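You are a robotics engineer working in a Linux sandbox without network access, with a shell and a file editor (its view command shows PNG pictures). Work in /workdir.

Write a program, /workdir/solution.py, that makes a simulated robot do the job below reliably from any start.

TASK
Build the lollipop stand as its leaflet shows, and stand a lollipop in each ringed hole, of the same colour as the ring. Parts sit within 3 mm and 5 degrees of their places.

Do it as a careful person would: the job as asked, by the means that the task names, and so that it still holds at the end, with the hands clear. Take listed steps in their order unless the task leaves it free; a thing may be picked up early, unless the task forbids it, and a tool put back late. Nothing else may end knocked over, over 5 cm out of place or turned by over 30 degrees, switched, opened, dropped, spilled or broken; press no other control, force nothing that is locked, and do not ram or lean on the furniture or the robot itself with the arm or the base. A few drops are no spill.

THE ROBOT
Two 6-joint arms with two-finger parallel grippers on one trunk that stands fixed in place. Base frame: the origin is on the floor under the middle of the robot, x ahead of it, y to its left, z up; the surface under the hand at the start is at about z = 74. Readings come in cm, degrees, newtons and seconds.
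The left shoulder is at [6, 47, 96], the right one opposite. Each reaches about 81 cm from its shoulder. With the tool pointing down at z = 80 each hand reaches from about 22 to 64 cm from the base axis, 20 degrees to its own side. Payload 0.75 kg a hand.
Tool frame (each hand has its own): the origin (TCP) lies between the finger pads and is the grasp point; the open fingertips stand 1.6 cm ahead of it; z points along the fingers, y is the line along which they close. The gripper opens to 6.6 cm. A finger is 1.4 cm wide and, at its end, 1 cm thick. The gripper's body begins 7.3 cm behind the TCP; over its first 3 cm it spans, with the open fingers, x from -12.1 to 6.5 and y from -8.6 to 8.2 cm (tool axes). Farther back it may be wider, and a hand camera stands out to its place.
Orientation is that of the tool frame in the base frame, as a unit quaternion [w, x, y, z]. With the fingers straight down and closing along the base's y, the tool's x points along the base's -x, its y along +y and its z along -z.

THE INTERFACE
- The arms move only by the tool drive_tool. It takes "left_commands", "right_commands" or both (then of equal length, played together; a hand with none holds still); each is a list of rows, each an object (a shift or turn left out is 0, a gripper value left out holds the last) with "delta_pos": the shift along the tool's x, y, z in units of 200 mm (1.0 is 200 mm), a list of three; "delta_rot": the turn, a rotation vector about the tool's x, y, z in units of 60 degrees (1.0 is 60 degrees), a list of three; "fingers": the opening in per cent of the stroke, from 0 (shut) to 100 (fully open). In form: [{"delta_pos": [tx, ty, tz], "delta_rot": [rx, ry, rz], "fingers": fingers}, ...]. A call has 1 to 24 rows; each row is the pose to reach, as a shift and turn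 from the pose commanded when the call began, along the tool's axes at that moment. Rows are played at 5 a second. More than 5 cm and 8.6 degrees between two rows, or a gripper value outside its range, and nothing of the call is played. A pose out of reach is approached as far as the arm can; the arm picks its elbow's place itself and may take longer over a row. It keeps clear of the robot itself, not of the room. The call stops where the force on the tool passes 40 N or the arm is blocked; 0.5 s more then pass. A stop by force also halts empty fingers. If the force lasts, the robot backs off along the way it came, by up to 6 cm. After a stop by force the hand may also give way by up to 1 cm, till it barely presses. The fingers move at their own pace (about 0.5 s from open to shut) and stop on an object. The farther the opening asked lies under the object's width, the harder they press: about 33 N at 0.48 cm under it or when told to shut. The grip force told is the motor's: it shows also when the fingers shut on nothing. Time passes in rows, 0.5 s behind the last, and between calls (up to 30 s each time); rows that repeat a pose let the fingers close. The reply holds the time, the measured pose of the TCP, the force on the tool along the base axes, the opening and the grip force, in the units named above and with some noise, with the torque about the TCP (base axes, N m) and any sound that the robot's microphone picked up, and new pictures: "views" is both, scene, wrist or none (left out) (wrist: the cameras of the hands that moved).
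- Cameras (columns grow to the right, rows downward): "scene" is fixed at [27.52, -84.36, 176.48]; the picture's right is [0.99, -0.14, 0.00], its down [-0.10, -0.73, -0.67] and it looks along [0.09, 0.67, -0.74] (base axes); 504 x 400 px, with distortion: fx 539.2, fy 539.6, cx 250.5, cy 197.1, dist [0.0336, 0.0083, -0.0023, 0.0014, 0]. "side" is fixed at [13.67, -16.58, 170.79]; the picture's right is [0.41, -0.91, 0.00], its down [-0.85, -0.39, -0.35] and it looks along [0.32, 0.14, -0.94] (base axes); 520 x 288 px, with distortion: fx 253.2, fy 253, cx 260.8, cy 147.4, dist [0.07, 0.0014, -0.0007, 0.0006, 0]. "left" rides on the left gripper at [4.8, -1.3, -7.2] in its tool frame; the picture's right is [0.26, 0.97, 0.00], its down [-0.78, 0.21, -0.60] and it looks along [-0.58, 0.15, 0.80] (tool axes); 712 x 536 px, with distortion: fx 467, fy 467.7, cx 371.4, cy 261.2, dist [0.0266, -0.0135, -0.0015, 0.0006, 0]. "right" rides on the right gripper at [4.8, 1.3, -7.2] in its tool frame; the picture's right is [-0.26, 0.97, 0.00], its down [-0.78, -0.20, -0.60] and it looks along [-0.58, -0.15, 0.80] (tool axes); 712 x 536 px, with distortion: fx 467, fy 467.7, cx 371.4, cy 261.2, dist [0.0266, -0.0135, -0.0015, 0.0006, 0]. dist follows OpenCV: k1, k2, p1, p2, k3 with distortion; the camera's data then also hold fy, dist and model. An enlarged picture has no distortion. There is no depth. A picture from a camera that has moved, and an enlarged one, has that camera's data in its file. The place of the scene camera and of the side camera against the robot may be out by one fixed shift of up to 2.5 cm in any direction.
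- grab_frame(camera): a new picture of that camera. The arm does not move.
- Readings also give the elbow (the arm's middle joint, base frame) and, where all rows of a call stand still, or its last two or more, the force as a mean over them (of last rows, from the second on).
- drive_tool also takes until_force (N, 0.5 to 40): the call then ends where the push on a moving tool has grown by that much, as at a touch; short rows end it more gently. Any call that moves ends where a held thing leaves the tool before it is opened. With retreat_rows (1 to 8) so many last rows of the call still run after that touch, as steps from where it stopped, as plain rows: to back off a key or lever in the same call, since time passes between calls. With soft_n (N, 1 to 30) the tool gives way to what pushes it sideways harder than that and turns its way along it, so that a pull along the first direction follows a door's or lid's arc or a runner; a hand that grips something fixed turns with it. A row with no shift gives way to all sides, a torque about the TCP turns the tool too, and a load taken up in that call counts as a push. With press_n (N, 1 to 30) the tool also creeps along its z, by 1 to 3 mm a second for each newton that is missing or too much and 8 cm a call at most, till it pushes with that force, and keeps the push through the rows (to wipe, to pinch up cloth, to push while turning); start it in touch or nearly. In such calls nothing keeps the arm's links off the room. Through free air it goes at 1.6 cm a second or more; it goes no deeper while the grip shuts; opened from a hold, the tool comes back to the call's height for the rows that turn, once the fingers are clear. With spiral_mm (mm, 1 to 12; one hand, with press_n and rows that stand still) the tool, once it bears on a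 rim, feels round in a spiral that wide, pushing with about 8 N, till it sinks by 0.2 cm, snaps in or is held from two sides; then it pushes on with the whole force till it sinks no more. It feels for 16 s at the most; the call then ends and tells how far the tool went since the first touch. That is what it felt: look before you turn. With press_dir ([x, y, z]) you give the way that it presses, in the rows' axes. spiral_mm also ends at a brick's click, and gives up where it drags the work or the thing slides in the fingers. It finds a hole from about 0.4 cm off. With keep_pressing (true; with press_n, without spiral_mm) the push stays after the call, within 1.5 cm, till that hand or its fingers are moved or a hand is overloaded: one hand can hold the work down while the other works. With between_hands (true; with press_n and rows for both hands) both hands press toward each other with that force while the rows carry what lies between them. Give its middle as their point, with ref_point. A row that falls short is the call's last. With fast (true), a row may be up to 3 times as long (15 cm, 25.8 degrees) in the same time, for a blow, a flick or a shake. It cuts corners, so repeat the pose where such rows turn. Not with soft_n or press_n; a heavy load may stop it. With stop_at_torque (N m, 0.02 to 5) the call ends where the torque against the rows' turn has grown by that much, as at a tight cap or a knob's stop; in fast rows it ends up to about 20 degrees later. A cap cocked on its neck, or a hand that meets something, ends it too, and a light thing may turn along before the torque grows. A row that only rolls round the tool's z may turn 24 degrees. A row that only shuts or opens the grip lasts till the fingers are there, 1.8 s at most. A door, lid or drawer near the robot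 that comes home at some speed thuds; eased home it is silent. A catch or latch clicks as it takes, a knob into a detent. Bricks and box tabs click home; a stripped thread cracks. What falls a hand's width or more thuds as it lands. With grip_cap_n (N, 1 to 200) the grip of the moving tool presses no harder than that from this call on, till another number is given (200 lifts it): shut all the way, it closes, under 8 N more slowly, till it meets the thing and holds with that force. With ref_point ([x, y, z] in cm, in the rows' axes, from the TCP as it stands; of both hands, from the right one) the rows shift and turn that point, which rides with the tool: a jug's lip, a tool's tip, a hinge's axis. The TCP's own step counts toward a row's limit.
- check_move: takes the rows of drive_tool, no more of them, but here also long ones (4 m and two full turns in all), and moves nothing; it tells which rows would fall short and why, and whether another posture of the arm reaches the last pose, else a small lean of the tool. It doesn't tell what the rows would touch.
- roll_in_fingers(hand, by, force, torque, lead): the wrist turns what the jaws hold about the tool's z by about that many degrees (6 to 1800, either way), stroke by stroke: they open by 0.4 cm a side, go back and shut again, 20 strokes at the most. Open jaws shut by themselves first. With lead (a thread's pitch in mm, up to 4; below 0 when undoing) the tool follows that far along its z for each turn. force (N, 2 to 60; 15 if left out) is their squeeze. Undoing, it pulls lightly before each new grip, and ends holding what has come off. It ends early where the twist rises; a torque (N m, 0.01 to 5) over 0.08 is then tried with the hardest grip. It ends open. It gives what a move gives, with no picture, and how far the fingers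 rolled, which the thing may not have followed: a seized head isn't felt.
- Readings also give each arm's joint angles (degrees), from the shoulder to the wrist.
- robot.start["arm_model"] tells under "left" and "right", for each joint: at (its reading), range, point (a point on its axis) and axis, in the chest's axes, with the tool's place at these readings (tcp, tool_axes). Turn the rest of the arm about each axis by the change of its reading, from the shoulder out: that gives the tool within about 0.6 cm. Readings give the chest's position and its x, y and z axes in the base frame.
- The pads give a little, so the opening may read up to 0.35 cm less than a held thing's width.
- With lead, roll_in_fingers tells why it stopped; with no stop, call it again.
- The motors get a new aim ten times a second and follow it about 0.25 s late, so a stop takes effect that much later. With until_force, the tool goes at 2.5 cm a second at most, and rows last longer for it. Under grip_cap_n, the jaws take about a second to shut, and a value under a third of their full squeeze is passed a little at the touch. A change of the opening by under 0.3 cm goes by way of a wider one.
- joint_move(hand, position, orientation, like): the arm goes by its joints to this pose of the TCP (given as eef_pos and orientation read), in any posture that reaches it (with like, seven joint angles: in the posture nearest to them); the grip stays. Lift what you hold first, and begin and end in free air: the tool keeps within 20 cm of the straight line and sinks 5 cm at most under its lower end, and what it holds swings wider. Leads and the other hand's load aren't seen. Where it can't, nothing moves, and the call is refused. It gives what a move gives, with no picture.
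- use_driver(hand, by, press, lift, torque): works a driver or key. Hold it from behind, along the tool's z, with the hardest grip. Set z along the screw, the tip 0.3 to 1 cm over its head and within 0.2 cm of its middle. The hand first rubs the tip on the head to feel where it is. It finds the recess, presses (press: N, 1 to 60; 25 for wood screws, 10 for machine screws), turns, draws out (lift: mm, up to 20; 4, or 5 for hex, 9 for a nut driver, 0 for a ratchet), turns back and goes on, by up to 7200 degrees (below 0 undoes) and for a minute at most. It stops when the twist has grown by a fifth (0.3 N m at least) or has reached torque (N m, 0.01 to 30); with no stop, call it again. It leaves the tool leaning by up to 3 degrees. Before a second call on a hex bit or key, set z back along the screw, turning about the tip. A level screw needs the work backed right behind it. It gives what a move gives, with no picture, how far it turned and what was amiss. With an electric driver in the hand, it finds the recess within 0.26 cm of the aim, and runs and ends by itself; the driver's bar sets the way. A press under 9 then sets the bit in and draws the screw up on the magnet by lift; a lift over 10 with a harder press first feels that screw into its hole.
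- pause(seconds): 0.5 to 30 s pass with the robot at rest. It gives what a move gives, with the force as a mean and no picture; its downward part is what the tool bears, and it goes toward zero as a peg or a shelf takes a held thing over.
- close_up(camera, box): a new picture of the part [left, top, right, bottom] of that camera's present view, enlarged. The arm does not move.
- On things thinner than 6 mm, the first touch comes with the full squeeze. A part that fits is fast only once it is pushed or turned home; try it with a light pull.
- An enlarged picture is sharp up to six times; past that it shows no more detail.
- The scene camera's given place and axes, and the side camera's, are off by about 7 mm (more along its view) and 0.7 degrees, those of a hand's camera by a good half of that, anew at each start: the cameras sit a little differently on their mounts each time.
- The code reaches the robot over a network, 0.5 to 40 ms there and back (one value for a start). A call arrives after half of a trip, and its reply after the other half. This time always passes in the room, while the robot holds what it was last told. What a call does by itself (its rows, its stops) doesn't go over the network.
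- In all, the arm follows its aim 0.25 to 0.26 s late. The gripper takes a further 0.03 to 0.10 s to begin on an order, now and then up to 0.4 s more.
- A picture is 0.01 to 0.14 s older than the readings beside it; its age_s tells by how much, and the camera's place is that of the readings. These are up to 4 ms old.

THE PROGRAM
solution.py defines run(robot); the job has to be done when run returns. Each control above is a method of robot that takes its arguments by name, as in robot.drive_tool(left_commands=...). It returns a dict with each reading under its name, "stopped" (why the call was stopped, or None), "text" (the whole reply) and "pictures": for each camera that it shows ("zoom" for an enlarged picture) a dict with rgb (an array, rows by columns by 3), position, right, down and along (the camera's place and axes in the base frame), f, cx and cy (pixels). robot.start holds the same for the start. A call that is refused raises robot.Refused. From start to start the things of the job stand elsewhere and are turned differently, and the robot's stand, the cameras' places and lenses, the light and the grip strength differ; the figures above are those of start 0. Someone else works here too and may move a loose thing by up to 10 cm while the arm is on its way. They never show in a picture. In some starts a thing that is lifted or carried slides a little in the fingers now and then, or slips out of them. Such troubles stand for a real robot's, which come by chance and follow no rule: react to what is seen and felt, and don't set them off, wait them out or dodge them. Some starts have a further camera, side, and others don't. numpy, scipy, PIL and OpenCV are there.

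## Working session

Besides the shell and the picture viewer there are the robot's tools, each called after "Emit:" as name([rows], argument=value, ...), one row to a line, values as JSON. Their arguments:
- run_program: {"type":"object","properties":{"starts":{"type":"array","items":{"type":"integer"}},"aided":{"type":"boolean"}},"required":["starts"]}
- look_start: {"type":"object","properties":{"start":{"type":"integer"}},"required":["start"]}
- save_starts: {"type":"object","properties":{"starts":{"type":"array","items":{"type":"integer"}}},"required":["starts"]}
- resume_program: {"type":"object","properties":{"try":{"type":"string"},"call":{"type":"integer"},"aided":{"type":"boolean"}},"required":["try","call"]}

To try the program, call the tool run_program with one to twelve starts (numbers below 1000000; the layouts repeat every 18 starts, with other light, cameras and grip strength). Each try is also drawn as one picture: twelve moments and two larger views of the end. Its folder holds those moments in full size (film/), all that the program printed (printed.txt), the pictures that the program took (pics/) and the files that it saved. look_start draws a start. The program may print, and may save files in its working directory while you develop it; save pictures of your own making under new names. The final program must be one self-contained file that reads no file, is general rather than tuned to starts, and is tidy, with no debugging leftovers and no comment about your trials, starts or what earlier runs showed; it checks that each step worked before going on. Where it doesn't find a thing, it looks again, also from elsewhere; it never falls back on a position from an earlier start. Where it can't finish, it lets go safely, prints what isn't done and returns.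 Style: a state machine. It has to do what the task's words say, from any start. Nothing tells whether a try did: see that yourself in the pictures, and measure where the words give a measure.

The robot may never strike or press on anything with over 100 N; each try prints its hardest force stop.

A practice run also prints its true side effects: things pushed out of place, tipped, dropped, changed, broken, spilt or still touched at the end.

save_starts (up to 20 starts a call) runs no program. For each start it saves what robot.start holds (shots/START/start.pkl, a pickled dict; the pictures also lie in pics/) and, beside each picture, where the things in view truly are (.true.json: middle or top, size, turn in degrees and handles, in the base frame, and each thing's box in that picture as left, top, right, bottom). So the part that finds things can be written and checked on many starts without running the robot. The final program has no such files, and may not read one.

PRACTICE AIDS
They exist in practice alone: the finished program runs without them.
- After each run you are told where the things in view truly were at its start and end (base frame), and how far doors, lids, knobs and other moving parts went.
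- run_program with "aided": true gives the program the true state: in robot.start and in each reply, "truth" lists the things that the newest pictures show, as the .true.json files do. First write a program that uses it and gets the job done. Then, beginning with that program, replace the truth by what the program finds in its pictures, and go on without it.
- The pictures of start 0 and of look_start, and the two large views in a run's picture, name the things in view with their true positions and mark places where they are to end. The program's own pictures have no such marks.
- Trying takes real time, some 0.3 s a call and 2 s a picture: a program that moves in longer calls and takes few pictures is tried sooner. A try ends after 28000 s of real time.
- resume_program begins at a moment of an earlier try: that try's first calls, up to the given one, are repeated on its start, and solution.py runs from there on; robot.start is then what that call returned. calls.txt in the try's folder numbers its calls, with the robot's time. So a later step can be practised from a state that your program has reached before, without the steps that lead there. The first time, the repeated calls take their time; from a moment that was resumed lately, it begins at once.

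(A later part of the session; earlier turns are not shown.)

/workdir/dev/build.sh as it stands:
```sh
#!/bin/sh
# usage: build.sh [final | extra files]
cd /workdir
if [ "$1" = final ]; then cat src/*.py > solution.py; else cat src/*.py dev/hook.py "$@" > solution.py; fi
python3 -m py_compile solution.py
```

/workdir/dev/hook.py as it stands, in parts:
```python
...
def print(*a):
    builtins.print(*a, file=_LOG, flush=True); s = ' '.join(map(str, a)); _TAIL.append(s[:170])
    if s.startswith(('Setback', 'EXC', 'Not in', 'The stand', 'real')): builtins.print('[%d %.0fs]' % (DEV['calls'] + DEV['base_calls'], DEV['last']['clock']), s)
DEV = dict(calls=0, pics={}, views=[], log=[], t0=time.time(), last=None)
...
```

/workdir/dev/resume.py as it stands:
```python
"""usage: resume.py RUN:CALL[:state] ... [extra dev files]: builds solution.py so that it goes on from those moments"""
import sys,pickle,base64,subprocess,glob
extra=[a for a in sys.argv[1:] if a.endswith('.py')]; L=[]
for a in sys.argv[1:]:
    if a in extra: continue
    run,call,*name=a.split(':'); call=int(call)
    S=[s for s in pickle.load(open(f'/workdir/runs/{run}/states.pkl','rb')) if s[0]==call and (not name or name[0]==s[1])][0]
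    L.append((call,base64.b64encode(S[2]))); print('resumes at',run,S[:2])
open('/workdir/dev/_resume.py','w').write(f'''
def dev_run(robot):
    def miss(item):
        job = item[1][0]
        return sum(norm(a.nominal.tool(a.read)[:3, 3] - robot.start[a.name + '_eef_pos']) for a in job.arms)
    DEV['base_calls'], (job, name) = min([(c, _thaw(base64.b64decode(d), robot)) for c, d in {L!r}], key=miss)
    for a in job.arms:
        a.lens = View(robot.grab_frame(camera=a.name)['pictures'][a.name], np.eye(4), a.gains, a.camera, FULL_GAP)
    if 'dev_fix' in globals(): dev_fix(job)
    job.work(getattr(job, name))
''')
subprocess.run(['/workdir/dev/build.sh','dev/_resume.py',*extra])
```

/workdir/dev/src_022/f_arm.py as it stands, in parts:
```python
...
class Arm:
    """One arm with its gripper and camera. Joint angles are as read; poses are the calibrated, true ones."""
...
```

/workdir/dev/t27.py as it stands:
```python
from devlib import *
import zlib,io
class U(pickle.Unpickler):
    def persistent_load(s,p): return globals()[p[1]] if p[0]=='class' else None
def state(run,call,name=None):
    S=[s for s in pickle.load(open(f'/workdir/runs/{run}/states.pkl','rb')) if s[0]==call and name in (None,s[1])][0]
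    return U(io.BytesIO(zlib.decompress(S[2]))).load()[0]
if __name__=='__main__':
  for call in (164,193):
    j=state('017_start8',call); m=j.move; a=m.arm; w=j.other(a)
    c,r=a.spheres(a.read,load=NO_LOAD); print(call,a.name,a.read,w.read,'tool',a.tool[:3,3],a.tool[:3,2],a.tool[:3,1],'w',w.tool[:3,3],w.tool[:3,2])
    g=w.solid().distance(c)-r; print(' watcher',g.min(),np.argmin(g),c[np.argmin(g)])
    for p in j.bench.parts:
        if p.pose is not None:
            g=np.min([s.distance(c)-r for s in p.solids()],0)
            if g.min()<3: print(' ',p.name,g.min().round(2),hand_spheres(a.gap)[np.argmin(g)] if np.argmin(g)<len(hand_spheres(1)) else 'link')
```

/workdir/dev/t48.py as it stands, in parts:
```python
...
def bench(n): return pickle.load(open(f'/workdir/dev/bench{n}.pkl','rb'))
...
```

```bash
cd /workdir; cat src/h_plan.py
```

```text
# ---------------------------------------------------------------- planning

WORLD = np.eye(4)
ROBOT_BODY = block(WORLD, (-30, 18), (-60, 60), (0, 83.5))
DETOUR, NUDGE = 5.0, 4.0  # the costs of laying a part down on the way, and of rolling it aside


def table_top(height):
    return block(WORLD, (10, 120), (-100, 100), (0, TABLE + height))


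@dataclass(eq=False)
class Seat:
    """A place on a board, the points where the part goes in, the parts that may go there, and the one that is there."""
    name: str
    board: Board
    place: np.ndarray
    mouths: list
    takers: list
    part: Part = None

    def entries(self):
        return apply(self.board.pose, self.mouths)

    def offsets(self, at, home):
        """How far a part is from its home, at each point where it goes in."""
        return apply(at @ inv(home), self.entries()) - self.entries()


@dataclass
class Take:
    """The ways in which an arm can take a part by a hold: the part's poses in the tool, and their costs."""
    arm: Arm
    part: Part
    hold: Hold
    helds: np.ndarray
    costs: np.ndarray

    def only(self, rows):
        return Take(self.arm, self.part, self.hold, self.helds[rows], self.costs[rows])


@dataclass(order=True)
class Move:
    """An arm takes a part, held at a pose in its tool, to a goal: into a seat or, without one, onto the table.

    With a sweep the fingers stay open, and push the part by moving that far along their closing line.
    """
    cost: float
    arm: Arm = field(default=None, compare=False)
    part: Part = field(default=None, compare=False)
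    hold: Hold = field(default=None, compare=False)
    held: np.ndarray = field(default=None, compare=False)
    goal: np.ndarray = field(default=None, compare=False)
    seat: Seat = field(default=None, compare=False)
    sweep: float = 0.0


NO_MOVE = Move(np.inf)


def is_above_table(tools, gap):
    spheres = hand_spheres(gap)
    return np.min(apply(tools, spheres[:, :3])[..., 2] - spheres[:, 3], -1) > TABLE - 0.3


class Bench:
    """What is known of the things on the table, and the choice of the next move."""

    def __init__(self, arms):
        self.arms = arms
        self.base, self.shelf, self.sign = base, shelf, sign = Base('base'), Shelf('shelf'), Sign('sign')
        self.posts = [Post('post'), Post('post')]
        lollipops = {colour: Lollipop(colour) for colour in (*shelf.rings, *base.rings, 'brown')}
        self.lollipops = list(lollipops.values())
        self.parts = [base, shelf, sign, *self.posts, *self.lollipops]
        pins = [(*xy, 2 * Post.half + Post.pin) for xy in base.holes]
        slot = [(shelf.slot[0], y, 0) for y in (-Sign.half_tab, Sign.half_tab)]
        self.steps = [
            [Seat('post', base, shift(*xy, Post.half), [(*xy, 0)], self.posts) for xy in base.holes],
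            [Seat('shelf', base, shift(base.holes[0][0], 0, 2 * Post.half + shelf.size[2]), pins, [shelf])],
            [Seat('sign', shelf, shift(*shelf.slot, Sign.tab - Sign.depth), slot, [sign])],
            *([Seat(lollipops[colour].name, board, shift(*xy, Lollipop.length - Lollipop.depth), [(*xy, 0)],
                    [lollipops[colour]]) for colour, xy in board.rings.items()] for board in (shelf, base))]
        self.seats = [seat for step in self.steps for seat in step]
        self.table, self.clutter, self.marked = None, [], None
        self.within_reach, self.failures = set(), []

    def is_loose(self, part):
        return part is not self.base and all(seat.part is not part for seat in self.seats)

    def is_at_hand(self, part):
        return part.pose is not None and self.is_loose(part)

    def filled(self):
        return sum(seat.part is not None for seat in self.seats)

    def missing(self):
        return [part for part in self.parts if part.pose is None]

    def home(self, seat):
        """Where a seat's part is to be, also while the shelf is not yet up."""
        if self.is_loose(seat.board):
            return self.home(self.steps[1][0]) @ seat.place
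        return seat.board.pose @ seat.place

    def move_stand(self, board, seen):
        """Shifts the base and all that is built on it over the table, so that a board comes to where it was seen."""
        turn = rz(heading(seen[:3, 0]) - heading(board.pose[:3, 0]))
        change = pose(turn, (seen[:3, 3] - turn @ board.pose[:3, 3]) * [1, 1, 0])
        for part in self.parts:
            if not self.is_loose(part):
                part.pose = change @ part.pose
        return change

    def find_parts(self, views):
        """Maps the table and finds all that is loose on it, but for a part that is known to be half in its seat."""
        self.table, self.clutter, self.within_reach = TableMap(self.base.pose, views), [], set()
        for part in self.parts:
            if self.is_loose(part) and not self.is_at_a_seat(part):
                part.pose = None

        def is_free(point):
            return clearance(point[None], 0, self.things()) > 0.3
        for part in self.missing():
            if part is self.shelf:
                fits = filter(None, (find_board(part, view, TABLE + part.size[2]) for view in views))
                part.pose = max(fits, key=Fit.matched, default=NOT_FOUND).pose
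            elif part is self.sign:
                part.pose = find_sign(part, self.table).pose
            else:
                part.pose = (find_post if part in self.posts else find_lollipop)(part, self.table, is_free).pose
        self.clutter, self.marked = self.table.clutter(self.things())

    def bare_outline(self, part, at):
        """A part's outline at a pose, without what the other things hide of it."""
        solids = self.things(part)

        def outline(eye):
            edges = part.outline(eye)
            points = apply(at, np.vstack([edge.points for edge in edges]))
            hidden = ~is_in_sight(apply(at, [eye]), points, solids)[0]
            return list(map(Edge.without, edges, np.split(hidden, np.cumsum([len(edge.points) for edge in edges]))))
        return outline

    def sight(self, seat, part, at, views):
        """Fits a part that is thought to be in a seat, at about this pose."""
        mouth = inv(at) @ pose(p=seat.entries().mean(0))
        return fit_outline(self.bare_outline(part, at), views, at, doubt(2, (0.1, 0.1, 0.5), mouth), (22, 14, 9, 6, 4))

    def is_home(self, seat, part, fit, most_rise=0.4):
        """Whether a fit shows the part upright and all the way down in its seat."""
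        home = self.home(seat) @ part.turns
        home = home[np.argmin(norm(rotvec((inv(home) @ fit.pose)[:, :3, :3])))]
        offsets, tilt = seat.offsets(fit.pose, home), angle_between(fit.pose[:3, 2], home[:3, 2])
        dev_print('     home?', seat.name, offsets.ravel(), tilt)
        return part.is_seen(fit) and tilt < 8 and norm(offsets[:, :2]).max() < 0.8 and offsets[:, 2].max() < most_rise

    def check_seats(self, views):
        """Checks the filled seats that are in view and bear nothing else; those not in order count as empty again."""
        filled = [seat for seat in self.seats if seat.part]
        bearing = self.posts * (not self.is_loose(self.shelf)) + [seat.board for seat in filled]
        for seat in filled:
            part = seat.part
            if part not in bearing:
                fit = self.sight(seat, part, part.pose, views)
                if fit.seen() >= part.telling and not self.is_home(seat, part, fit):
                    part.pose, seat.part = fit.pose if part.is_seen(fit) else None, None

    def is_at_a_seat(self, part):
        return part.pose is not None and any(norm(part.pose[:3, 3] - self.home(seat)[:3, 3]) < 2
                                             for seat in self.seats if part in seat.takers)

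    def solids(self, *without, filled=()):
        return [ROBOT_BODY, table_top(-0.4), *self.things(*without, filled=filled)]

    def things(self, *without, filled=()):
        """All that is on the table, but for some parts, and as if some more seats were filled."""
        coming = [seat for seat in filled if seat.part is None]
        gone = [*without, *(part for seat in coming for part in seat.takers if self.is_loose(part))]
        solids = [s for part in self.parts if part.pose is not None and part not in gone for s in part.solids()]
        return self.clutter + solids + [s for seat in coming for s in seat.takers[0].solids(self.home(seat))]

    def takes(self, part, at, hold, solids, for_seat=False):
        """How each arm can take a part at a pose by a hold."""
        helds = part.grips(at, hold)
        lean = angle_between(helds[:, 2, :3] @ at[:3, :3].T, -UP)
        costs = hold.cost + (part.grip_cost(helds) if for_seat else (lean / 40) ** 2)
        near = [solid for solid in solids if solid.distance(at[None, :3, 3])[0] < 12]
        tools, tips, body = at @ inv(helds), hand_spheres(hold.opening)[:12], part.spheres()
        settled = apply(tools @ part.settled(helds, hold), body[:, :3])
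        least = min(clearance(apply(at, body[:, :3]), body[:, 3], near), 0) - 0.3
        usable = (np.isfinite(costs) & (clearance(apply(tools, tips[:, :3]), tips[:, 3], near) > 0.1)
                  & (clearance(settled, body[:, 3], near) > least))
        for arm in self.arms:
            take = Take(arm, part, hold, helds[usable], costs[usable])
            take.costs += self.mishaps(take) + arm.access(tools[usable], solids + part.solids(at), hold.opening)
            if np.isfinite(take.costs).any():
                yield take.only(np.isfinite(take.costs))

    def mishaps(self, take):
        """An extra cost for the grips that are like one that has failed."""
        return sum(1.5 * (norm(to_twist(inv(failed.held) @ take.helds) / [8, 8, 8, 1, 1, 1]) < 1.5)
                   for failed in self.failures if failed.part is take.part and failed.arm is take.arm and len(take.helds))

    def taking_cost(self, part, at, holds, solids):
        return min((take.costs.min() for hold in holds for take in self.takes(part, at, hold, solids)), default=np.inf)

    def setting(self, take, seat, solids):
        """The best of these ways to hold a part, for bringing it into its seat."""
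        order = np.argsort(take.costs)
        kinds = np.round(np.column_stack([12 * take.helds[order, :3, 2], take.helds[order, :3, 3]]))
        if isinstance(take.part, Rod):
            take = take.only(order[np.unique(kinds, axis=0, return_index=True)[1]])
        goals = self.home(seat) @ take.part.turns
        costs = take.costs[:, None] + np.zeros(len(goals))
        cost, (i, j) = take.arm.cheapest(shift(z=take.part.drop) @ goals @ inv(take.helds)[:, None], costs,
                                         solids + take.part.solids(goals[0]), take.hold.release)
        return Move(cost, take.arm, take.part, take.hold, take.helds[i], goals[j], seat)

    def laying(self, take, spots, spot_costs):
        """The best of these ways to hold a part, for laying it down on one of the spots."""
        part, helds = take.part, take.part.settled(take.helds, take.hold)
        tools = shift(z=TABLE) @ part.resting @ part.turns @ inv(helds)[:, None]
        tilts = np.abs(tools[..., 2, 1]) + (tools[..., 2, 2] > -0.3)
        pairs = np.arange(len(tools)), np.argmin(tilts, 1)
        rows = np.flatnonzero((tilts[pairs] < 0.1) & is_above_table(tools[pairs], take.hold.release))
        rows = rows[np.argsort(take.costs[rows])[:60]]
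        if not len(rows) or not len(spots):
            return NO_MOVE
        goals = spots[:, None] @ part.turns[pairs[1][rows]]
        cost, (i, j) = take.arm.cheapest(goals @ inv(helds[rows]), spot_costs[:, None] + take.costs[rows],
                                         self.solids(part), take.hold.release)
        return Move(cost + DETOUR, take.arm, part, take.hold, take.helds[rows[j]], goals[i, j])

    def letting_go(self, move):
        """The move that brings a held part, turned as it is, just above a bare place on the table."""
        arm, part = move.arm, move.part
        centres, radii = arm.spheres(arm.read)
        points = self.table.points[6:-6:4, 6:-6:4].reshape(-1, 3)
        points = points[clearance(points[:, None], 0, self.things(part) + [self.marked]) > 5]
        tools = pose(arm.tool[:3, :3], points + (arm.tool[2, 3] - np.min(centres[:, 2] - radii)) * UP)
        cost, (i,) = arm.cheapest(tools, norm(points - arm.tool[:3, 3]) / 40, self.solids(part), move.hold.release)
        return Move(cost, arm, part, move.hold, move.held, tools[i] @ move.held)

    def spots(self, part):
        """Poses in which a part could lie on bare table, and what the lack of room around each costs."""
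        points = self.table.points[6:-6:5, 6:-6:5].reshape(-1, 1, 3)
        spots = (pose(rz(np.arange(0, 360, 20)), points) @ part.resting).reshape(-1, 4, 4)
        spheres = part.spheres()
        centres = apply(spots, spheres[:, :3])
        room = clearance(centres, spheres[:, 3], self.things(part) + [self.marked])
        good = (room > 1.5) & self.table.covers(centres, 2).all(1)
        away = norm(spots[good, :2, 3] - self.base.pose[:2, 3]) / 40
        return spots[good], np.clip(4 - room[good], 0, 4) ** 2 / 8 + away ** 2

    def onward(self, part, seat, spots, solids):
        """For each spot, the cost of taking a part from there into its seat."""
        rest, hold = shift(z=TABLE) @ part.resting, part.holds[0]
        helds = part.grips(rest, hold)
        costs = np.where(is_above_table(rest @ inv(helds), hold.opening), part.grip_cost(helds), np.inf)
        best = np.full(len(spots), np.inf)
        for arm in self.arms:
            take = Take(arm, part, hold, helds, costs)
            for move in sorted(self.setting(take.only([i]), seat, solids) for i in np.argsort(costs)[:12])[:3]:
                if move < NO_MOVE:
                    best = np.minimum(best, move.cost + arm.access(spots @ inv(move.held), solids, hold.opening))
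        return best

    def direct(self, part, seat):
        """The best move of a part straight into its seat."""
        solids = self.solids(part)
        return min((self.setting(take, seat, solids) for hold in part.holds if hold.for_seat
                    for take in self.takes(part, part.pose, hold, solids, True)), default=NO_MOVE)

    def staged(self, part, seat, filled=()):
        """The best move that lays a part where it can be taken well for its seat, once some more seats are filled."""
        best = NO_MOVE
        if part.resting is not None:
            spots, costs = self.spots(part)
            costs += self.onward(part, seat, spots, self.solids(part, filled=filled))
            spots, costs = spots[np.isfinite(costs)], costs[np.isfinite(costs)]
            for hold in part.holds:
                if len(spots) and DETOUR + costs.min() + hold.cost + 1 < best.cost:
                    takes = self.takes(part, part.pose, hold, self.solids(part))
                    best = min([best, *(self.laying(take, spots, costs) for take in takes)])
        return best

    def nudge(self, lollipop):
        """The best sweep of the open fingertips across a lollipop's head that rolls it to where it can be taken."""
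        hold, head, solids, body = lollipop.straddle, lollipop.pose[:3, 3], self.solids(lollipop), lollipop.spheres()
        lean, flip, height = grid(np.arange(-42, 43, 6), (1, -1), (0.3, 0.8))
        least = min(clearance(apply(lollipop.pose, body[:, :3]), body[:, 3], solids), 0.3) - 0.2
        moves = []
        for azimuth, sweep in itertools.product(range(0, 360, 15), (1.5, 2.3, 3.5)):
            way = rz(azimuth)[:, 0]
            goal = lollipop.rolled((sweep - 0.5) * way)
            if clearance(apply(goal, body[:, :3]), body[:, 3], solids) > least:
                R = tool_axes(azimuth - 90 * flip, lean, 180)
                lift = height + 0.5 + 0.25 * np.abs(R[:, 2, 0])
                tools = pose(R, head + lift[:, None] * UP - 1.1 * R[:, :, 2])
                for arm in self.arms:
                    costs = (arm.access(tools, solids + lollipop.solids(), hold.opening) + height + sweep / 4
                             + arm.access(pose(p=sweep * way) @ tools, solids, hold.opening) + (lean / 40) ** 2)
                    tool = tools[np.argmin(costs)]
                    moves.append(Move(costs.min() / 2, arm, lollipop, hold, inv(tool) @ lollipop.pose, goal,
                                      sweep=sweep * (way @ tool[:3, 1])))
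        for move in moves:
            move.cost += 3 * max(2 - clearance(move.goal[None, :3, 3], lollipop.radius, self.things(lollipop)), 0)
        moves = [move for move in sorted(moves)[:12] if move < NO_MOVE]
        for move in moves:
            move.cost += NUDGE + min(self.taking_cost(lollipop, move.goal, lollipop.holds[:4], solids), 15)
        return min(moves, default=NO_MOVE)

    def best(self, part, seat):
        move = self.direct(part, seat)
        return move if move.cost < DETOUR else min(move, self.staged(part, seat))

    def clearing(self, stand):
        """A move that lays out a lollipop which would be hard to take once the stand is up, if there is one."""
        stuck = []
        for seat in self.seats:
            part = seat.takers[0]
            if part in self.lollipops and self.is_at_hand(part) and part not in self.within_reach:
                solids = self.solids(part, filled=stand)
                if not self.is_behind(part) and self.taking_cost(part, part.pose, part.holds[:1], solids) < 1.5:
                    self.within_reach.add(part)
                    continue
                move = self.staged(part, seat, stand)
                if move < NO_MOVE:
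                    return move
                stuck.append(part)
        return min(map(self.nudge, stuck), default=NO_MOVE)

    def next_move(self):
        """The next move in the leaflet's order."""
        empty = [seat for seat in self.seats if seat.part is None]
        stand = [seat for seat in empty if seat.takers[0] not in self.lollipops]
        step = next(step for step in self.steps if empty[0] in step)

        def moves():
            if stand:
                yield self.clearing(stand)
            for seat in filter(empty.__contains__, step):
                yield min((self.best(part, seat) for part in seat.takers if self.is_at_hand(part)), default=NO_MOVE)
            yield from (self.nudge(part) for seat in step for part in seat.takers
                        if part in self.lollipops and self.is_at_hand(part))
        return next((move for move in moves() if move < NO_MOVE), NO_MOVE)

    def is_behind(self, part):
        x, y, _ = apply(inv(self.base.pose), part.pose[:3, 3])
        return x > 0 and abs(y) < Base.size[1] / 2 + 5
```

```bash
cd /workdir; cat > dev/fix2.py <<'E'

def _truth(job, tag):
    r = job.arms[0].robot._robot.grab_frame(camera='scene'); T = r.get('truth') or []
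    if not any('sign' in t['name'] for t in T):
        T = job.arms[0].robot._robot.grab_frame(camera='side').get('truth') or []
    s = ' '.join('%s %s t%s' % (t['name'].split()[-1], t['centre'], t['tilt']) for t in T if t['name'].split()[-1] in ('sign', 'shelf'))
    print('   T', DEV['calls'] + DEV['base_calls'], tag, s)
def dev_fix(job):
    p = Arm.play
    def play(self, *a, **k):
        out = p(self, *a, **k)
        if DEV['states'] and DEV['states'][-1][1] in ('carry', 'line_up', 'insert', 'release'): _truth(job, sys._getframe(1).f_code.co_name)
        return out
    Arm.play = play
DEV['loud'] = 0
DEV['stop'] = lambda job, name: name == 'choose' and sum(bool(s.part) for s in job.bench.seats) >= 9
E
for r in 73 75; do grep -n "^\[" runs/022_start$r/log.txt | grep -A4 "approach ('sign'" | tr '\n' ';'; echo; done
```

```text
122:[138 374s] approach ('sign', 'right', 1.2, 'seat', 'h0');124:[141 386s] grasp ;128:[144 390s] carry ;129:[145 394s] line_up ;136:[150 413s] insert ;
137:[154 400s] approach ('sign', 'right', 0.6, 'seat', 'h0');139:[157 409s] grasp ;143:[160 413s] carry ;144:[161 417s] line_up ;151:[167 438s] insert ;
```

```bash
cd /workdir; python3 dev/resume.py 022_start73:150:insert 022_start75:167:insert dev/fix2.py
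```

```text
resumes at 022_start73 (150, 'insert')
resumes at 022_start75 (167, 'insert')
```

Emit:
resume_program(try="022_start73", call=150, aided=true)

```text
start 73: the program ran to its end; ended at 627 s after 161 calls; force stops 0; side effects: none; picture: runs/023_start73/film.png
truly, at the start (base frame, cm): stand post middle [36.7, -20.5, 79.5], turned -76.0 degrees; stand post middle [38.4, -27.3, 79.5], turned -76.0 degrees; stand shelf middle [35.2, -0.7, 74.9], turned -89.0 degrees; lollipop sign middle [46.5, -21.7, 80.7], turned -76.0 degrees; purple lollipop middle [57.9, -11.2, 74.9], turned -27.0 degrees; blue lollipop middle [38.0, 32.1, 74.9], turned -123.0 degrees; pink lollipop middle [49.8, 33.8, 74.9], turned -108.0 degrees; red lollipop middle [64.0, 30.9, 74.9], turned -22.0 degrees; yellow lollipop middle [55.3, 13.6, 74.9], turned 75.0 degrees; green lollipop middle [32.4, 14.5, 74.9], turned -135.0 degrees; orange lollipop middle [32.8, 22.9, 76.0], turned -88.0 degrees; brown lollipop middle [43.4, 19.7, 78.8], turned -129.0 degrees; parts holder middle [41.9, -22.8, 75.0], turned -76.0 degrees; stand base middle [46.8, 1.5, 75.3], turned -90.0 degrees; lollipop holder middle [46.8, 23.0, 75.0], turned -90.0 degrees; green toffee middle [38.5, -37.5, 75.2], turned -89.0 degrees
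truly, at the end (base frame, cm): stand post middle [50.3, -7.1, 80.1], turned -1.0 degrees; stand post middle [50.3, 10.2, 80.1], turned -101.0 degrees; stand shelf middle [50.3, 1.6, 84.5], turned -90.0 degrees; lollipop sign middle [52.1, 1.6, 90.1], turned -90.0 degrees; purple lollipop middle [49.2, 6.6, 88.4], turned 104.0 degrees; blue lollipop middle [49.6, 1.2, 88.4], turned 69.0 degrees; pink lollipop middle [49.8, -3.4, 88.4], turned 76.0 degrees; red lollipop middle [64.0, 30.9, 74.9], turned -22.0 degrees; yellow lollipop middle [30.2, 35.7, 74.9], turned -7.0 degrees; green lollipop middle [43.2, -1.0, 79.2], turned 37.0 degrees; orange lollipop middle [43.1, -6.0, 79.2], turned -118.0 degrees; stand base middle [46.8, 1.5, 75.3], turned -90.0 degrees; brown lollipop middle [43.4, 19.8, 78.8], turned -129.0 degrees; lollipop holder middle [46.8, 23.0, 75.0], turned -90.0 degrees; parts holder middle [41.7, -22.9, 75.0], turned -75.0 degrees; green toffee middle [37.1, -48.1, 75.2], turned 77.0 degrees
filled 9
[254 627s] real 551 s, cpu 14 s
```

```bash
cd /workdir; grep -E "   T |approach|push|entry|half" runs/023_start73/log.txt | cut -c1-130 | head -90
```

```text
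   T 153 arrive shelf [50.3, 1.6, 84.5] t0 sign [51.8, 1.7, 91.3] t0
     entry off [-0.03  0.17  1.13 -0.03  0.17  1.11] turn [-0.1  0.  -0. ] F [1.0, 0.7, 0.1] dq [ 0.16  0.68  0.61  0.59 -0.   -0.
   T 154 bear shelf [50.3, 1.6, 84.5] t0 sign [51.8, 1.7, 90.6] t0
     half off [-0.04  0.17  0.54 -0.03  0.16  0.53] turn [-0.1  0.  -0. ] F [1.3, 0.3, 1.1] dq [ 0.17  0.72  0.48  0.54  0.08 -0.6
   T 155 bear shelf [50.3, 1.8, 84.6] t3 sign [51.8, 1.8, 90.2] t1
     push 1 off [0.05 0.33 0.   0.05 0.33 0.04] turn [ 0.4 -0.3 -0. ] F [3.6, 2.1, 4.7] dq [ 0.17  0.93  0.18 -0.18  0.73  0.15] g
   T 156 bear shelf [50.3, 1.8, 84.6] t3 sign [51.8, 1.8, 90.2] t1
   T 158 set_gap shelf [50.3, 1.6, 84.5] t0 sign [51.4, 1.6, 90.1] t3
   T 159 slide shelf [50.3, 1.6, 84.5] t0 sign [51.4, 1.6, 90.1] t4
[160 420s] approach ('pink lollipop', 'left', 0.6, 'seat', 'h0')
   T 170 travel shelf [50.3, 1.6, 84.5] t0 sign [52.1, 1.6, 90.1] t4
   T 171 arrive shelf [50.3, 1.6, 84.5] t0 sign [52.1, 1.6, 90.1] t4
   T 172 arrive shelf [50.3, 1.6, 84.5] t0 sign [52.1, 1.6, 90.1] t4
   T 173 arrive shelf [50.3, 1.6, 84.5] t0 sign [52.1, 1.6, 90.1] t4
   T 174 arrive shelf [50.3, 1.6, 84.5] t0 sign [52.1, 1.6, 90.1] t4
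   T 175 arrive shelf [50.3, 1.6, 84.5] t0 sign [52.2, 1.6, 90.1] t4
     entry off [ 0.06 -0.06  0.91] turn [0.1 0.1 0. ] F [0.9, -0.7, 1.4] dq [-0.32  0.38  0.81  0.27 -0.13 -0.4 ] gap 2.57
   T 176 bear shelf [50.3, 1.6, 84.5] t0 sign [52.1, 1.6, 90.1] t4
     half off [ 0.   -0.08  0.78] turn [ 0.   0.3 -0.1] F [0.7, 0.4, 1.3] dq [-0.32  0.63  0.74  0.56  0.01 -0.64] gap 2.57
   T 177 bear shelf [50.3, 1.6, 84.5] t0 sign [52.1, 1.6, 90.1] t4
     push 0 off [-0.02 -0.05  0.24] turn [ 0.2  0.3 -0.1] F [-0.4, 0.3, 1.1] dq [-0.31  0.62  0.7   0.67  0.04 -0.83] gap 2.57
   T 178 bear shelf [50.2, 1.6, 84.5] t0 sign [52.0, 1.6, 90.2] t3
   T 179 set_gap shelf [50.3, 1.6, 84.5] t0 sign [52.1, 1.6, 90.1] t4
   T 180 slide shelf [50.3, 1.6, 84.5] t0 sign [52.1, 1.6, 90.1] t4
[180 464s] approach ('blue lollipop', 'left', 0.6, 'seat', 'h0')
   T 188 travel shelf [50.3, 1.6, 84.5] t0 sign [52.1, 1.6, 90.1] t4
   T 189 arrive shelf [50.3, 1.6, 84.5] t0 sign [52.1, 1.6, 90.1] t4
   T 190 arrive shelf [50.3, 1.6, 84.5] t0 sign [52.1, 1.6, 90.1] t4
   T 191 arrive shelf [50.3, 1.6, 84.5] t0 sign [52.1, 1.6, 90.1] t4
   T 192 arrive shelf [50.3, 1.6, 84.5] t0 sign [52.1, 1.6, 90.1] t4
   T 193 arrive shelf [50.3, 1.6, 84.5] t0 sign [52.1, 1.6, 90.1] t4
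   T 194 arrive shelf [50.3, 1.6, 84.5] t0 sign [52.1, 1.6, 90.1] t4
     entry off [-0.03  0.09  1.13] turn [ 0.1 -0.2  0.1] F [0.2, -0.3, 1.6] dq [-0.2   0.86  0.38  0.26 -0.44 -0.29] gap 2.49
   T 195 bear shelf [50.2, 1.6, 84.5] t0 sign [52.0, 1.6, 90.2] t3
     half off [-0.04  0.04  0.9 ] turn [ 0.1 -0.2 -0. ] F [0.3, -1.1, 1.5] dq [-0.19  0.91  0.35  0.18 -0.3  -0.28] gap 2.49
   T 196 bear shelf [50.2, 1.6, 84.5] t1 sign [52.0, 1.6, 90.2] t3
     push 0 off [-0.06  0.03  0.29] turn [ 0.2 -0.1 -0.1] F [0.5, -0.3, 1.4] dq [-0.2   0.83  0.29  0.12 -0.21 -0.22] gap 2.49
   T 197 bear shelf [50.2, 1.6, 84.5] t1 sign [52.0, 1.6, 90.2] t3
   T 198 set_gap shelf [50.3, 1.6, 84.5] t0 sign [52.1, 1.6, 90.1] t4
   T 199 slide shelf [50.3, 1.6, 84.5] t0 sign [52.1, 1.6, 90.1] t4
[199 507s] approach ('purple lollipop', 'right', 1.0, 'seat', 'h0')
   T 210 travel shelf [50.3, 1.6, 84.5] t0 sign [52.1, 1.6, 90.1] t4
   T 211 arrive shelf [50.3, 1.6, 84.5] t0 sign [52.1, 1.6, 90.1] t4
   T 212 arrive shelf [50.3, 1.6, 84.5] t0 sign [52.1, 1.6, 90.1] t4
   T 213 arrive shelf [50.3, 1.6, 84.5] t0 sign [52.1, 1.6, 90.1] t4
   T 214 arrive shelf [50.3, 1.6, 84.5] t0 sign [52.1, 1.6, 90.1] t4
     entry off [0.   0.11 1.17] turn [ 0.1  0.1 -0.1] F [0.0, 0.1, 0.8] dq [ 0.45  0.76  0.89 -0.74 -0.12  0.66] gap 2.6
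   T 215 bear shelf [50.2, 1.6, 84.5] t0 sign [52.0, 1.6, 90.2] t3
     half off [0.   0.07 0.73] turn [ 0.   0.1 -0.2] F [0.8, 0.9, 1.7] dq [ 0.44  0.61  0.83 -0.6  -0.21  0.48] gap 2.6
   T 216 bear shelf [50.2, 1.6, 84.5] t0 sign [52.0, 1.6, 90.2] t3
     push 0 off [-0.07  0.04  0.16] turn [-0.2  0.2 -0.1] F [-0.1, -0.8, 0.4] dq [ 0.41  0.65  0.68 -0.7  -0.14  0.68] gap 2.6
   T 217 bear shelf [50.1, 1.6, 84.5] t1 sign [51.9, 1.6, 90.2] t3
   T 218 set_gap shelf [50.3, 1.6, 84.5] t0 sign [52.1, 1.6, 90.1] t4
   T 219 slide shelf [50.3, 1.6, 84.5] t0 sign [52.1, 1.6, 90.1] t4
[219 552s] approach ('orange lollipop', 'left', 1.2, 'seat', 'h0')
   T 228 travel shelf [50.3, 1.6, 84.5] t0 sign [52.1, 1.6, 90.1] t4
   T 229 arrive shelf [50.3, 1.6, 84.5] t0 sign [52.1, 1.6, 90.1] t4
   T 230 arrive shelf [50.3, 1.6, 84.5] t0 sign [52.1, 1.6, 90.1] t4
   T 231 arrive shelf [50.3, 1.6, 84.5] t0 sign [52.1, 1.6, 90.1] t4
     entry off [ 0.   -0.05  0.99] turn [-0.2  0.  -0.3] F [-1.7, 3.4, 2.4] dq [ 0.16  1.08 -0.72 -0.19  0.44  0.  ] gap 2.61
   T 232 bear shelf [50.3, 1.6, 84.5] t0 sign [52.1, 1.6, 90.1] t4
     half off [ 0.01 -0.04  0.69] turn [-0.2  0.1 -0.2] F [-1.6, 2.5, 1.6] dq [ 0.16  1.02 -0.68 -0.16  0.36  0.08] gap 2.61
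   T 233 bear shelf [50.3, 1.6, 84.5] t0 sign [52.1, 1.6, 90.1] t4
     push 0 off [-0.04  0.01  0.18] turn [-0.2  0.1 -0.1] F [-1.3, 2.2, 1.1] dq [ 0.19  1.09 -0.85 -0.15  0.34  0.16] gap 2.61
   T 234 bear shelf [50.3, 1.6, 84.5] t0 sign [52.1, 1.6, 90.1] t4
   T 235 set_gap shelf [50.3, 1.6, 84.5] t0 sign [52.1, 1.6, 90.1] t4
   T 236 slide shelf [50.3, 1.6, 84.5] t0 sign [52.1, 1.6, 90.1] t4
[236 591s] approach ('green lollipop', 'left', 1.0, 'seat', 'h0')
   T 246 travel shelf [50.3, 1.6, 84.5] t0 sign [52.1, 1.6, 90.1] t4
   T 247 arrive shelf [50.3, 1.6, 84.5] t0 sign [52.1, 1.6, 90.1] t4
   T 248 arrive shelf [50.3, 1.6, 84.5] t0 sign [52.1, 1.6, 90.1] t4
   T 249 arrive shelf [50.3, 1.6, 84.5] t0 sign [52.1, 1.6, 90.1] t4
     entry off [ 0.01 -0.01  1.16] turn [ 0.  -0.1  0.2] F [-1.1, 1.4, 1.6] dq [ 0.38  0.93 -0.52  0.5   0.17 -0.74] gap 2.51
   T 250 bear shelf [50.3, 1.6, 84.5] t0 sign [52.1, 1.6, 90.1] t4
     half off [ 0.05 -0.07  0.94] turn [-0.1 -0.   0.1] F [-1.3, 1.8, 0.5] dq [ 0.33  0.94 -0.41  0.4   0.29 -0.67] gap 2.51
   T 251 bear shelf [50.3, 1.6, 84.5] t0 sign [52.1, 1.6, 90.1] t4
     push 0 off [0.05 0.03 0.4 ] turn [0.  0.  0.2] F [-1.2, 1.7, 1.4] dq [ 0.28  0.96 -0.52  0.44  0.33 -0.72] gap 2.51
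   T 252 bear shelf [50.3, 1.6, 84.5] t0 sign [52.1, 1.6, 90.1] t4
   T 253 set_gap shelf [50.3, 1.6, 84.5] t0 sign [52.1, 1.6, 90.1] t4
   T 254 slide shelf [50.3, 1.6, 84.5] t0 sign [52.1, 1.6, 90.1] t4
```

```bash
cd /workdir; for r in 73 75 80 59; do echo $r; grep -B1 "home? sign" runs/022_start$r/log.txt | cut -c1-170; done; cat dev/fv.py | head -30; grep -n -A14 "approach ('shelf" runs/022_start56/log.txt | head -24 | cut -c1-200
```

```text
73
     fit46 sign turn [0.2 0.1 0.3] move [-0.05  0.12 -0.04] foot 23/24 side 52/53 tab 1/4 top 22/34
     home? sign [-0.11  0.19  0.01 -0.16  0.19  0.06] 0.4566949082243919
--
     fit49 sign turn [0.1 0.8 0.2] move [-0.07 -0.14 -0.11] foot 34/36 side 13/65 tab 1/6 top 41/54
     home? sign [-0.06 -0.14 -0.11 -0.08 -0.14 -0.1 ] 0.83126085883676
--
     fit108 sign turn [-0.1  4.4 -0.1] move [-0.09 -0.   -0.04] foot 67/69 side 118/118 tab 4/14 top 145/146
     home? sign [-0.12 -0.   -0.03 -0.11 -0.   -0.04] 4.356110137252099
75
     fit47 sign turn [ 0.2  2.2 -0.2] move [-0.01 -0.06 -0.13] foot 24/24 side 42/42 tab 2/4 top 14/25
     home? sign [-0.11 -0.06 -0.1  -0.14 -0.06 -0.08] 2.300000355941815
--
     fit50 sign turn [-0.1  0.4 -1.2] move [-0.06 -0.05  0.05] foot 22/34 side 42/42 tab 4/7 top 32/35
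     home? sign [-0.13 -0.05  0.05  0.   -0.05  0.04] 0.4520238547336759
--
     fit109 sign turn [-0.1  4.3  0. ] move [-0.05 -0.03 -0.01] foot 66/68 side 147/148 tab 6/14 top 149/153
     home? sign [-0.07 -0.03 -0.01 -0.07 -0.03 -0.02] 4.2584171829234725
80
     fit41 sign turn [ 0.  -0.   0.1] move [-0.07  0.08  0.01] foot 23/24 side 54/60 tab 1/4 top 24/40
     home? sign [-0.1   0.16  0.01 -0.15  0.16  0.04] 0.22925008064539865
--
     fit44 sign turn [ 0.1 -1.5  0.2] move [-0.06  0.05  0.04] foot 31/36 side 60/64 tab 4/6 top 53/54
     home? sign [-0.05  0.06  0.03 -0.07  0.06  0.04] 1.5099510575336799
--
     fit101 sign turn [-0.1 -3.2 -0.1] move [-0.23  0.14  0.03] foot 65/66 side 109/114 tab 4/15 top 113/148
     home? sign [-0.22  0.14  0.03 -0.22  0.14  0.03] 3.1612607521761085
59
     fit44 sign turn [ 0.2  1.6 -0.1] move [-0.11 -0.   -0.18] foot 24/24 side 43/47 tab 1/4 top 10/25
     home? sign [-0.03  0.07 -0.14 -0.06  0.07 -0.11] 1.5697773214692505
--
     fit47 sign turn [-0.2 -0.2 -0.1] move [-0.03  0.06 -0.06] foot 34/36 side 47/61 tab 3/6 top 27/48
     home? sign [-0.03  0.06 -0.05 -0.02  0.06 -0.07] 0.28424102694740994
--
     fit106 sign turn [0.  2.9 0.1] move [ 0.17  0.05 -0.33] foot 48/69 side 101/125 tab 3/16 top 118/150
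     home? sign [ 0.17  0.05 -0.33  0.15  0.05 -0.33] 2.949945575028539
"""fv.py COLS WIDTH run:index[,index..][:z] ...  shows fits (z = crop to the part)"""
from devlib import *
def part_of(f):
    k=f['kind']; return Lollipop(f['name'].split()[0]) if k=='Lollipop' else globals()[k](f['name'])
def show(run,idx,zoom):
    F=pickle.load(open(f'/workdir/runs/{run}/fits.pkl','rb')); V={d['id']:d for d in run_views(run)}; out=[]
    for i in idx:
        f=F[i]
        for vid,at in f['views']:
            v=open_view(V[vid]); v.at=at; same=[g for g in F if any(x[0]==vid for x in g['views'])]; sc=2 if zoom else 1
            im=None
            for g in same:
                v.at=[x[1] for x in g['views'] if x[0]==vid][0]; im=draw(v,part_of(g).outline,g['pose'],im,scale=sc)
            if zoom:
                P=part_of(f); uv=v.project(apply(f['pose'],np.vstack([e.points for e in P.outline((inv(f['pose'])@v.at)[:3,3])])))
                lo=np.clip(uv.min(0)-40,0,[712,536]); hi=np.clip(uv.max(0)+40,0,[712,536]); im=im[int(lo[1])*sc:int(hi[1])*sc,int(lo[0])*sc:int(hi[0])*sc].copy()
            cv2.putText(im,f"{i%len(F)} c{f['call']} {f['state']}",(4,18),0,0.7,(0,255,255),2); out.append(im)
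    return out
if __name__=='__main__':
    if len(sys.argv)==2:
        for i,f in enumerate(pickle.load(open(f'/workdir/runs/{sys.argv[1]}/fits.pkl','rb'))): print(i,f['call'],f['state'],f['name'],end='; ')
        sys.exit()
    ims=[]
    for a in sys.argv[3:]:
        p=a.split(':'); ims+=show(p[0],[int(x) for x in p[1].split(',')],len(p)>2)
    mont(ims,'/workdir/v/m.png',int(sys.argv[1]),int(sys.argv[2]))
88:[108 307s] approach ('shelf', 'right', 1.0, 'seat', 'h0')
89-     fit25 shelf turn [-0.3  0.  -0.1] move [-0.01  0.05  0.09] blue 36/36 pink 36/36 purple 36/36 rim 83/83
90-[112 321s] grasp 
91-Setback: the right arm stopped (stopped in row 7 (right hand): the force on the tool passed its limit at 42 N (the readings are from after the stop); the commanded pose is now the measured one).
92-[114 325s] recover 
93-[116 327s] survey 
94-     home? post [0.06 0.02 0.01] 0.721827826877272
95-     home? post [ 0.07  0.01 -0.09] 0.7545598111904384
96-[135 365s] find_parts 
97-    shelf [ 32.5 -22.2  75.8]; sign [ 58.  -33.4  76.3]; pink [35.2 -0.3 75.3]; blue [44.  24.7 75.3]; purple [31.6 18.  75.3]; orange [31.1  9.  75.3]; green [55.1 25.1 75.3]; yellow [36.6 24.6 75
98-[135 365s] choose 
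99:[135 365s] approach ('shelf', 'right', 1.0, 'seat', 'h0')
100-     fit26 shelf turn [0.1 0.9 0. ] move [-0.02 -0.01  0.01] blue 36/36 pink 36/36 purple 36/36 rim 94/94
101-[139 393s] grasp 
102-     miss [-0.09 -0.15 -0.  ] F [-0.9, 4.7, 20.5]
103-     gap 4.71
104-     fit27 shelf turn [-0.7  1.2  0.4] move [ 0.11 -0.03 -0.16] blue 36/36 pink 12/12 purple 36/36 rim 45/54
105-[142 398s] carry 
106-[144 406s] line_up 
107-     fit28 shelf turn [-0.1 -0.1 -0.1] move [ 0.03  0.   -0.04] blue 36/36 pink 12/12 purple 36/36 rim 38/52
108-     fit29 base turn [-0.  -0.   0.1] move [-0.04  0.09  0.02] green 36/36 orange 2/2 red 36/36 rim 58/87 yellow 36/36
109-     fit30 base turn [-0. -0.  0.] move [ 0.07  0.01 -0.02] green 36/36 orange 36/36 red 36/36 rim 92/122 yellow 36/36
110-     fit31 shelf turn [ 0.  -0.2  0. ] move [0.06 0.06 0.03] blue 53/72 pink 70/72 purple 72/72 rim 164/200
111-     hover off [ 0.   -0.28  1.01 -0.12 -0.28  1.25] turn [-0.8  0.4 -0.4] F [-0.7, -0.1, 0.0] dq [-0.46  0.65  0.35  0.37  0.05 -0.66] gap 4.71
```

```bash
cd /workdir/dev; cat t56.py; python3 t56.py 022_start56 111 114 | cut -c1-220;  python3 t56.py 022_start56 138 142 | cut -c1-220; rm -f ../v/m.png; python3 fv.py 2 712 022_start56:25,26
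```

```text
from t27 import *
r,c0,c1=sys.argv[1],int(sys.argv[2]),int(sys.argv[3])
L=pickle.load(open(f'/workdir/runs/{r}/log.pkl','rb')); j=state(r,c0); print('trail',[a.trail for a in j.arms])
for c,name,kw,rep in L:
    if c0<c<=c1 and 'cmd' in rep:
        n,cmd,read=rep['cmd']; a=j.arms[n=='left']
        print(c,n,len(kw[n+'_commands']),'read',read,'dq',cmd-read,'tool',a.chain.tool(read)[:3,3],'cmd',a.chain.tool(cmd)[:3,3],'F',rep[n+'_wrist_force'])Traceback (most recent call last):
  File "/workdir/dev/t56.py", line 3, in <module>
    L=pickle.load(open(f'/workdir/runs/{r}/log.pkl','rb')); j=state(r,c0); print('trail',[a.trail for a in j.arms])
                                                              ~~~~~^^^^^^
  File "/workdir/dev/t27.py", line 6, in state
    S=[s for s in pickle.load(open(f'/workdir/runs/{run}/states.pkl','rb')) if s[0]==call and name in (None,s[1])][0]
      ~~~~~~~~~~~~~~~~~~~~~~~~~~~~~~~~~~~~~~~~~~~~~~~~~~~~~~~~~~~~~~~~~~~~~~~~~~~~~~~~~~~~~~~~~~~~~~~~~~~~~~~~~~~~^^^
IndexError: list index out of range
Traceback (most recent call last):
  File "/workdir/dev/t56.py", line 3, in <module>
    L=pickle.load(open(f'/workdir/runs/{r}/log.pkl','rb')); j=state(r,c0); print('trail',[a.trail for a in j.arms])
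                                                              ~~~~~^^^^^^
  File "/workdir/dev/t27.py", line 6, in state
    S=[s for s in pickle.load(open(f'/workdir/runs/{run}/states.pkl','rb')) if s[0]==call and name in (None,s[1])][0]
      ~~~~~~~~~~~~~~~~~~~~~~~~~~~~~~~~~~~~~~~~~~~~~~~~~~~~~~~~~~~~~~~~~~~~~~~~~~~~~~~~~~~~~~~~~~~~~~~~~~~~~~~~~~~~^^^
IndexError: list index out of range
```

View /workdir/v/m.png

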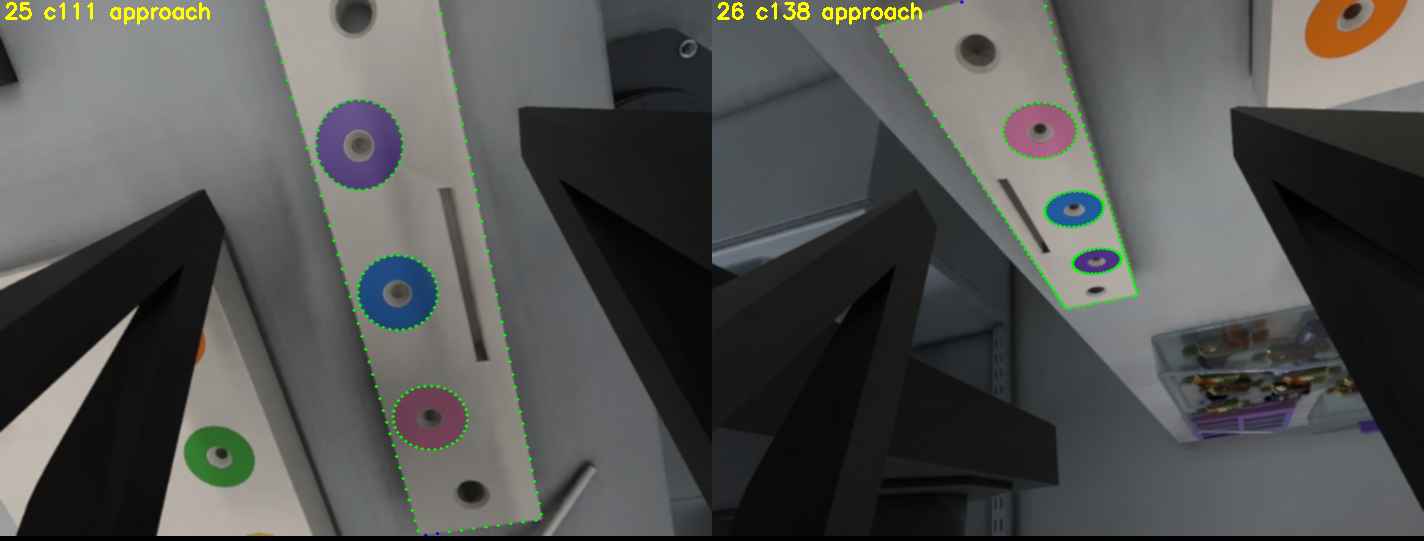

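```bash
cd /workdir/dev; python3 t56.py 022_start56 108 115 | cut -c1-220;  python3 t56.py 022_start56 135 142 | cut -c1-220; cat ../src/c_solids.py
```

```text
trail [array([[ 0.  ,  0.19, -0.14, -0.11,  0.  , -0.14],
       [-0.07,  0.  , -0.  ,  0.09,  0.31,  0.15]]), array([[ 0.  ,  0.44,  0.  ,  0.25,  0.08, -0.07],
       [-0.24,  0.  , -0.25,  0.04,  0.41, -0.33]])]
109 left 16 read [   5.65  -25.    119.75   -0.71   59.79 -119.69] dq [-0.16 -0.6   0.5   0.71  0.21 -0.31] tool [ 36.63  49.94 105.17] cmd [ 36.27  50.03 105.11] F [2.0, 0.1, 0.7]
111 right 5 read [ 49.38  32.19  92.71 -12.52  73.66 -31.49] dq [ 0.44 -0.66  0.62 -0.25 -0.04 -0.26] tool [ 35.11 -18.89  82.29] cmd [ 34.82 -18.88  82.56] F [1.7, 2.7, -1.8]
112 right 4 read [ 53.45  40.4   80.17 -11.19  78.43 -29.57] dq [ 0.4   0.41 -0.07  0.02 -0.47  0.45] tool [ 35.07 -13.5   80.95] cmd [ 34.88 -13.22  80.61] F [-2.2, -3.5, 0.2]
113 right 7 read [ 53.44  42.08  84.09 -11.46  71.08 -29.05] dq [-0.99  2.48  1.22 -0.72 -1.07  0.96] tool [ 34.79 -13.83  77.6 ] cmd [ 34.79 -15.45  75.28] F [-1.9, 2.8, 24.4]
114 right 7 read [ 53.37  42.1   84.16 -11.43  71.46 -28.83] dq [0. 0. 0. 0. 0. 0.] tool [ 34.73 -14.01  77.6 ] cmd [ 34.73 -14.01  77.6 ] F [0.4, 0.7, 4.4]
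115 right 2 read [ 53.37  42.09  84.15 -11.43  71.48 -28.83] dq [ 0.    0.01  0.   -0.   -0.01  0.  ] tool [ 34.73 -14.01  77.61] cmd [ 34.73 -14.01  77.6 ] F [0.5, 1.8, 2.7]
trail [array([[ 0.  ,  1.44,  0.46, -0.11,  0.  ,  0.31],
       [-0.56,  0.  , -0.  , -0.31, -0.41,  0.15]]), array([[ 0.  ,  0.44,  0.  ,  0.25,  0.08, -0.07],
       [-0.24,  0.  , -0.25,  0.04,  0.41, -0.33]])]
136 left 11 read [   5.5   -24.63  119.81   -0.93   59.25 -119.55] dq [-0.01 -0.97  0.44  0.93  0.75 -0.45] tool [ 36.85  49.83 105.01] cmd [ 36.27  50.03 105.11] F [1.6, 0.2, 1.8]
138 right 7 read [ 54.09  42.6   70.83 -11.9   89.12 151.63] dq [ 0.4   0.77 -0.52 -0.2   0.19  0.74] tool [ 35.66 -12.39  83.83] cmd [ 35.5  -12.18  83.44] F [-2.3, -3.4, 0.1]
139 right 5 read [ 52.62  33.37  97.13 -14.26  72.62 154.35] dq [-0.28 -0.56  0.24 -0.22 -0.07  0.6 ] tool [ 32.27 -19.8   80.1 ] cmd [ 32.48 -19.94  80.41] F [2.0, 2.1, -1.5]
140 right 7 read [ 50.7   36.57 102.06 -16.    64.47 156.17] dq [-0.73  1.93  0.85 -0.63 -1.02  0.74] tool [ 32.35 -22.14  75.84] cmd [ 32.18 -23.29  74.36] F [-0.9, 4.7, 20.5]
141 right 2 read [ 51.34  36.54 102.36 -15.75  64.86 156.31] dq [-1.36  1.95  0.55 -0.89 -1.41  0.6 ] tool [ 31.81 -22.08  75.82] cmd [ 32.18 -23.29  74.36] F [-5.1, 4.5, 23.0]
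142 right 5 read [ 51.32  31.61 102.41 -14.97  70.46 154.59] dq [-0.02 -0.95 -0.07  0.12 -0.06 -0.33] tool [ 31.6  -22.3   79.57] cmd [ 31.78 -22.03  80.16] F [0.1, 0.0, -2.5]


# ---------------------------------------------------------------- keeping clear

@dataclass
class Solid:
    """A box with rounded edges: all points within `radius` of the box of these half sizes."""
    frame: np.ndarray
    half: tuple
    radius: float = 0.0

    def distance(self, points):
        return norm(np.maximum(np.abs(apply(inv(self.frame), points)) - self.half, 0)) - self.radius


@dataclass
class Cloud:
    """A solid made of spheres."""
    centres: np.ndarray
    radii: np.ndarray

    def distance(self, points):
        return np.min(cdist(points, self.centres) - self.radii, 1)


class Relief:
    """The marked half-centimetre cells of a level grid, raised to a height."""

    def __init__(self, frame, mask, height):
        self.frame, self.height = frame, height
        self.gaps = np.clip(cv2.distanceTransform(np.uint8(~mask), cv2.DIST_L2, 5) / 2 - 0.25, 0, 50)

    def distance(self, points):
        x, y, z = np.moveaxis(apply(inv(self.frame), points), -1, 0)
        row, column = (np.clip(np.rint(2 * v), 0, n - 1).astype(int) for v, n in zip((y, x), self.gaps.shape))
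        return np.hypot(self.gaps[row, column], np.maximum(z - self.height, 0))


def block(frame, xs, ys, zs, radius=0.0):
    low, high = np.array([xs, ys, zs], float).T
    return Solid(frame @ pose(p=(low + high) / 2), (high - low) / 2, radius)


def clearance(centres, radii, solids):
    """The least gap between sets of spheres (..., n, 3) and the solids."""
    points = centres.reshape(-1, 3)
    gaps = np.full(len(points), 50.0)
    for solid in solids:
        gaps = np.minimum(gaps, solid.distance(points))
    return np.min(gaps.reshape(centres.shape[:-1]) - radii, -1)


def is_in_sight(eyes, points, solids):
    """For each eye and point, whether the line of sight is free of the solids."""
    ways = unit(eyes[:, None] - points)[:, :, None]
    distances = np.geomspace(0.7, 18, 16)
    return clearance(points[:, None] + ways * distances[:, None], 0.08 * distances, solids) > 0


def hand_spheres(gap):
    """Spheres (x, y, z, radius) that fill a gripper in its tool frame."""
    finger = ((1.1, 0.25, 0.5), (0.3, 0.6, 0.55), (-0.7, 0.8, 0.7), (-1.9, 1.05, 0.9), (-3.3, 1.35, 1.15),
              (-5.0, 1.75, 1.35), (-6.6, 1.75, 1.35))
    pairs = list(itertools.product((-1, 1), repeat=2))
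    spheres = [(sx * x, sy * (gap / 2 + r), z, r) for z, x, r in finger for sx, sy in pairs]
    spheres += [(sx * 1.5, sy * y, -8.8, 2.7) for y in (1.2, 3.6, 5.4, 7.0) for sx, sy in pairs]
    spheres += [(x, y, z, 2.9) for x, z in ((-10.3, -10.6), (-8.0, -11.5), (-5.5, -12.0)) for y in (-1.3, 1.3)]
    spheres += [(x, y, z, 1.6) for x, z in ((5.8, -8.2), (4.2, -9.0)) for y in (-1.4, 1.4)]
    spheres += [(-1.2, 0, -13, 4.6), (0, 0, -17, 4), (0, 0, -21, 4)]
    return np.array(spheres)
```

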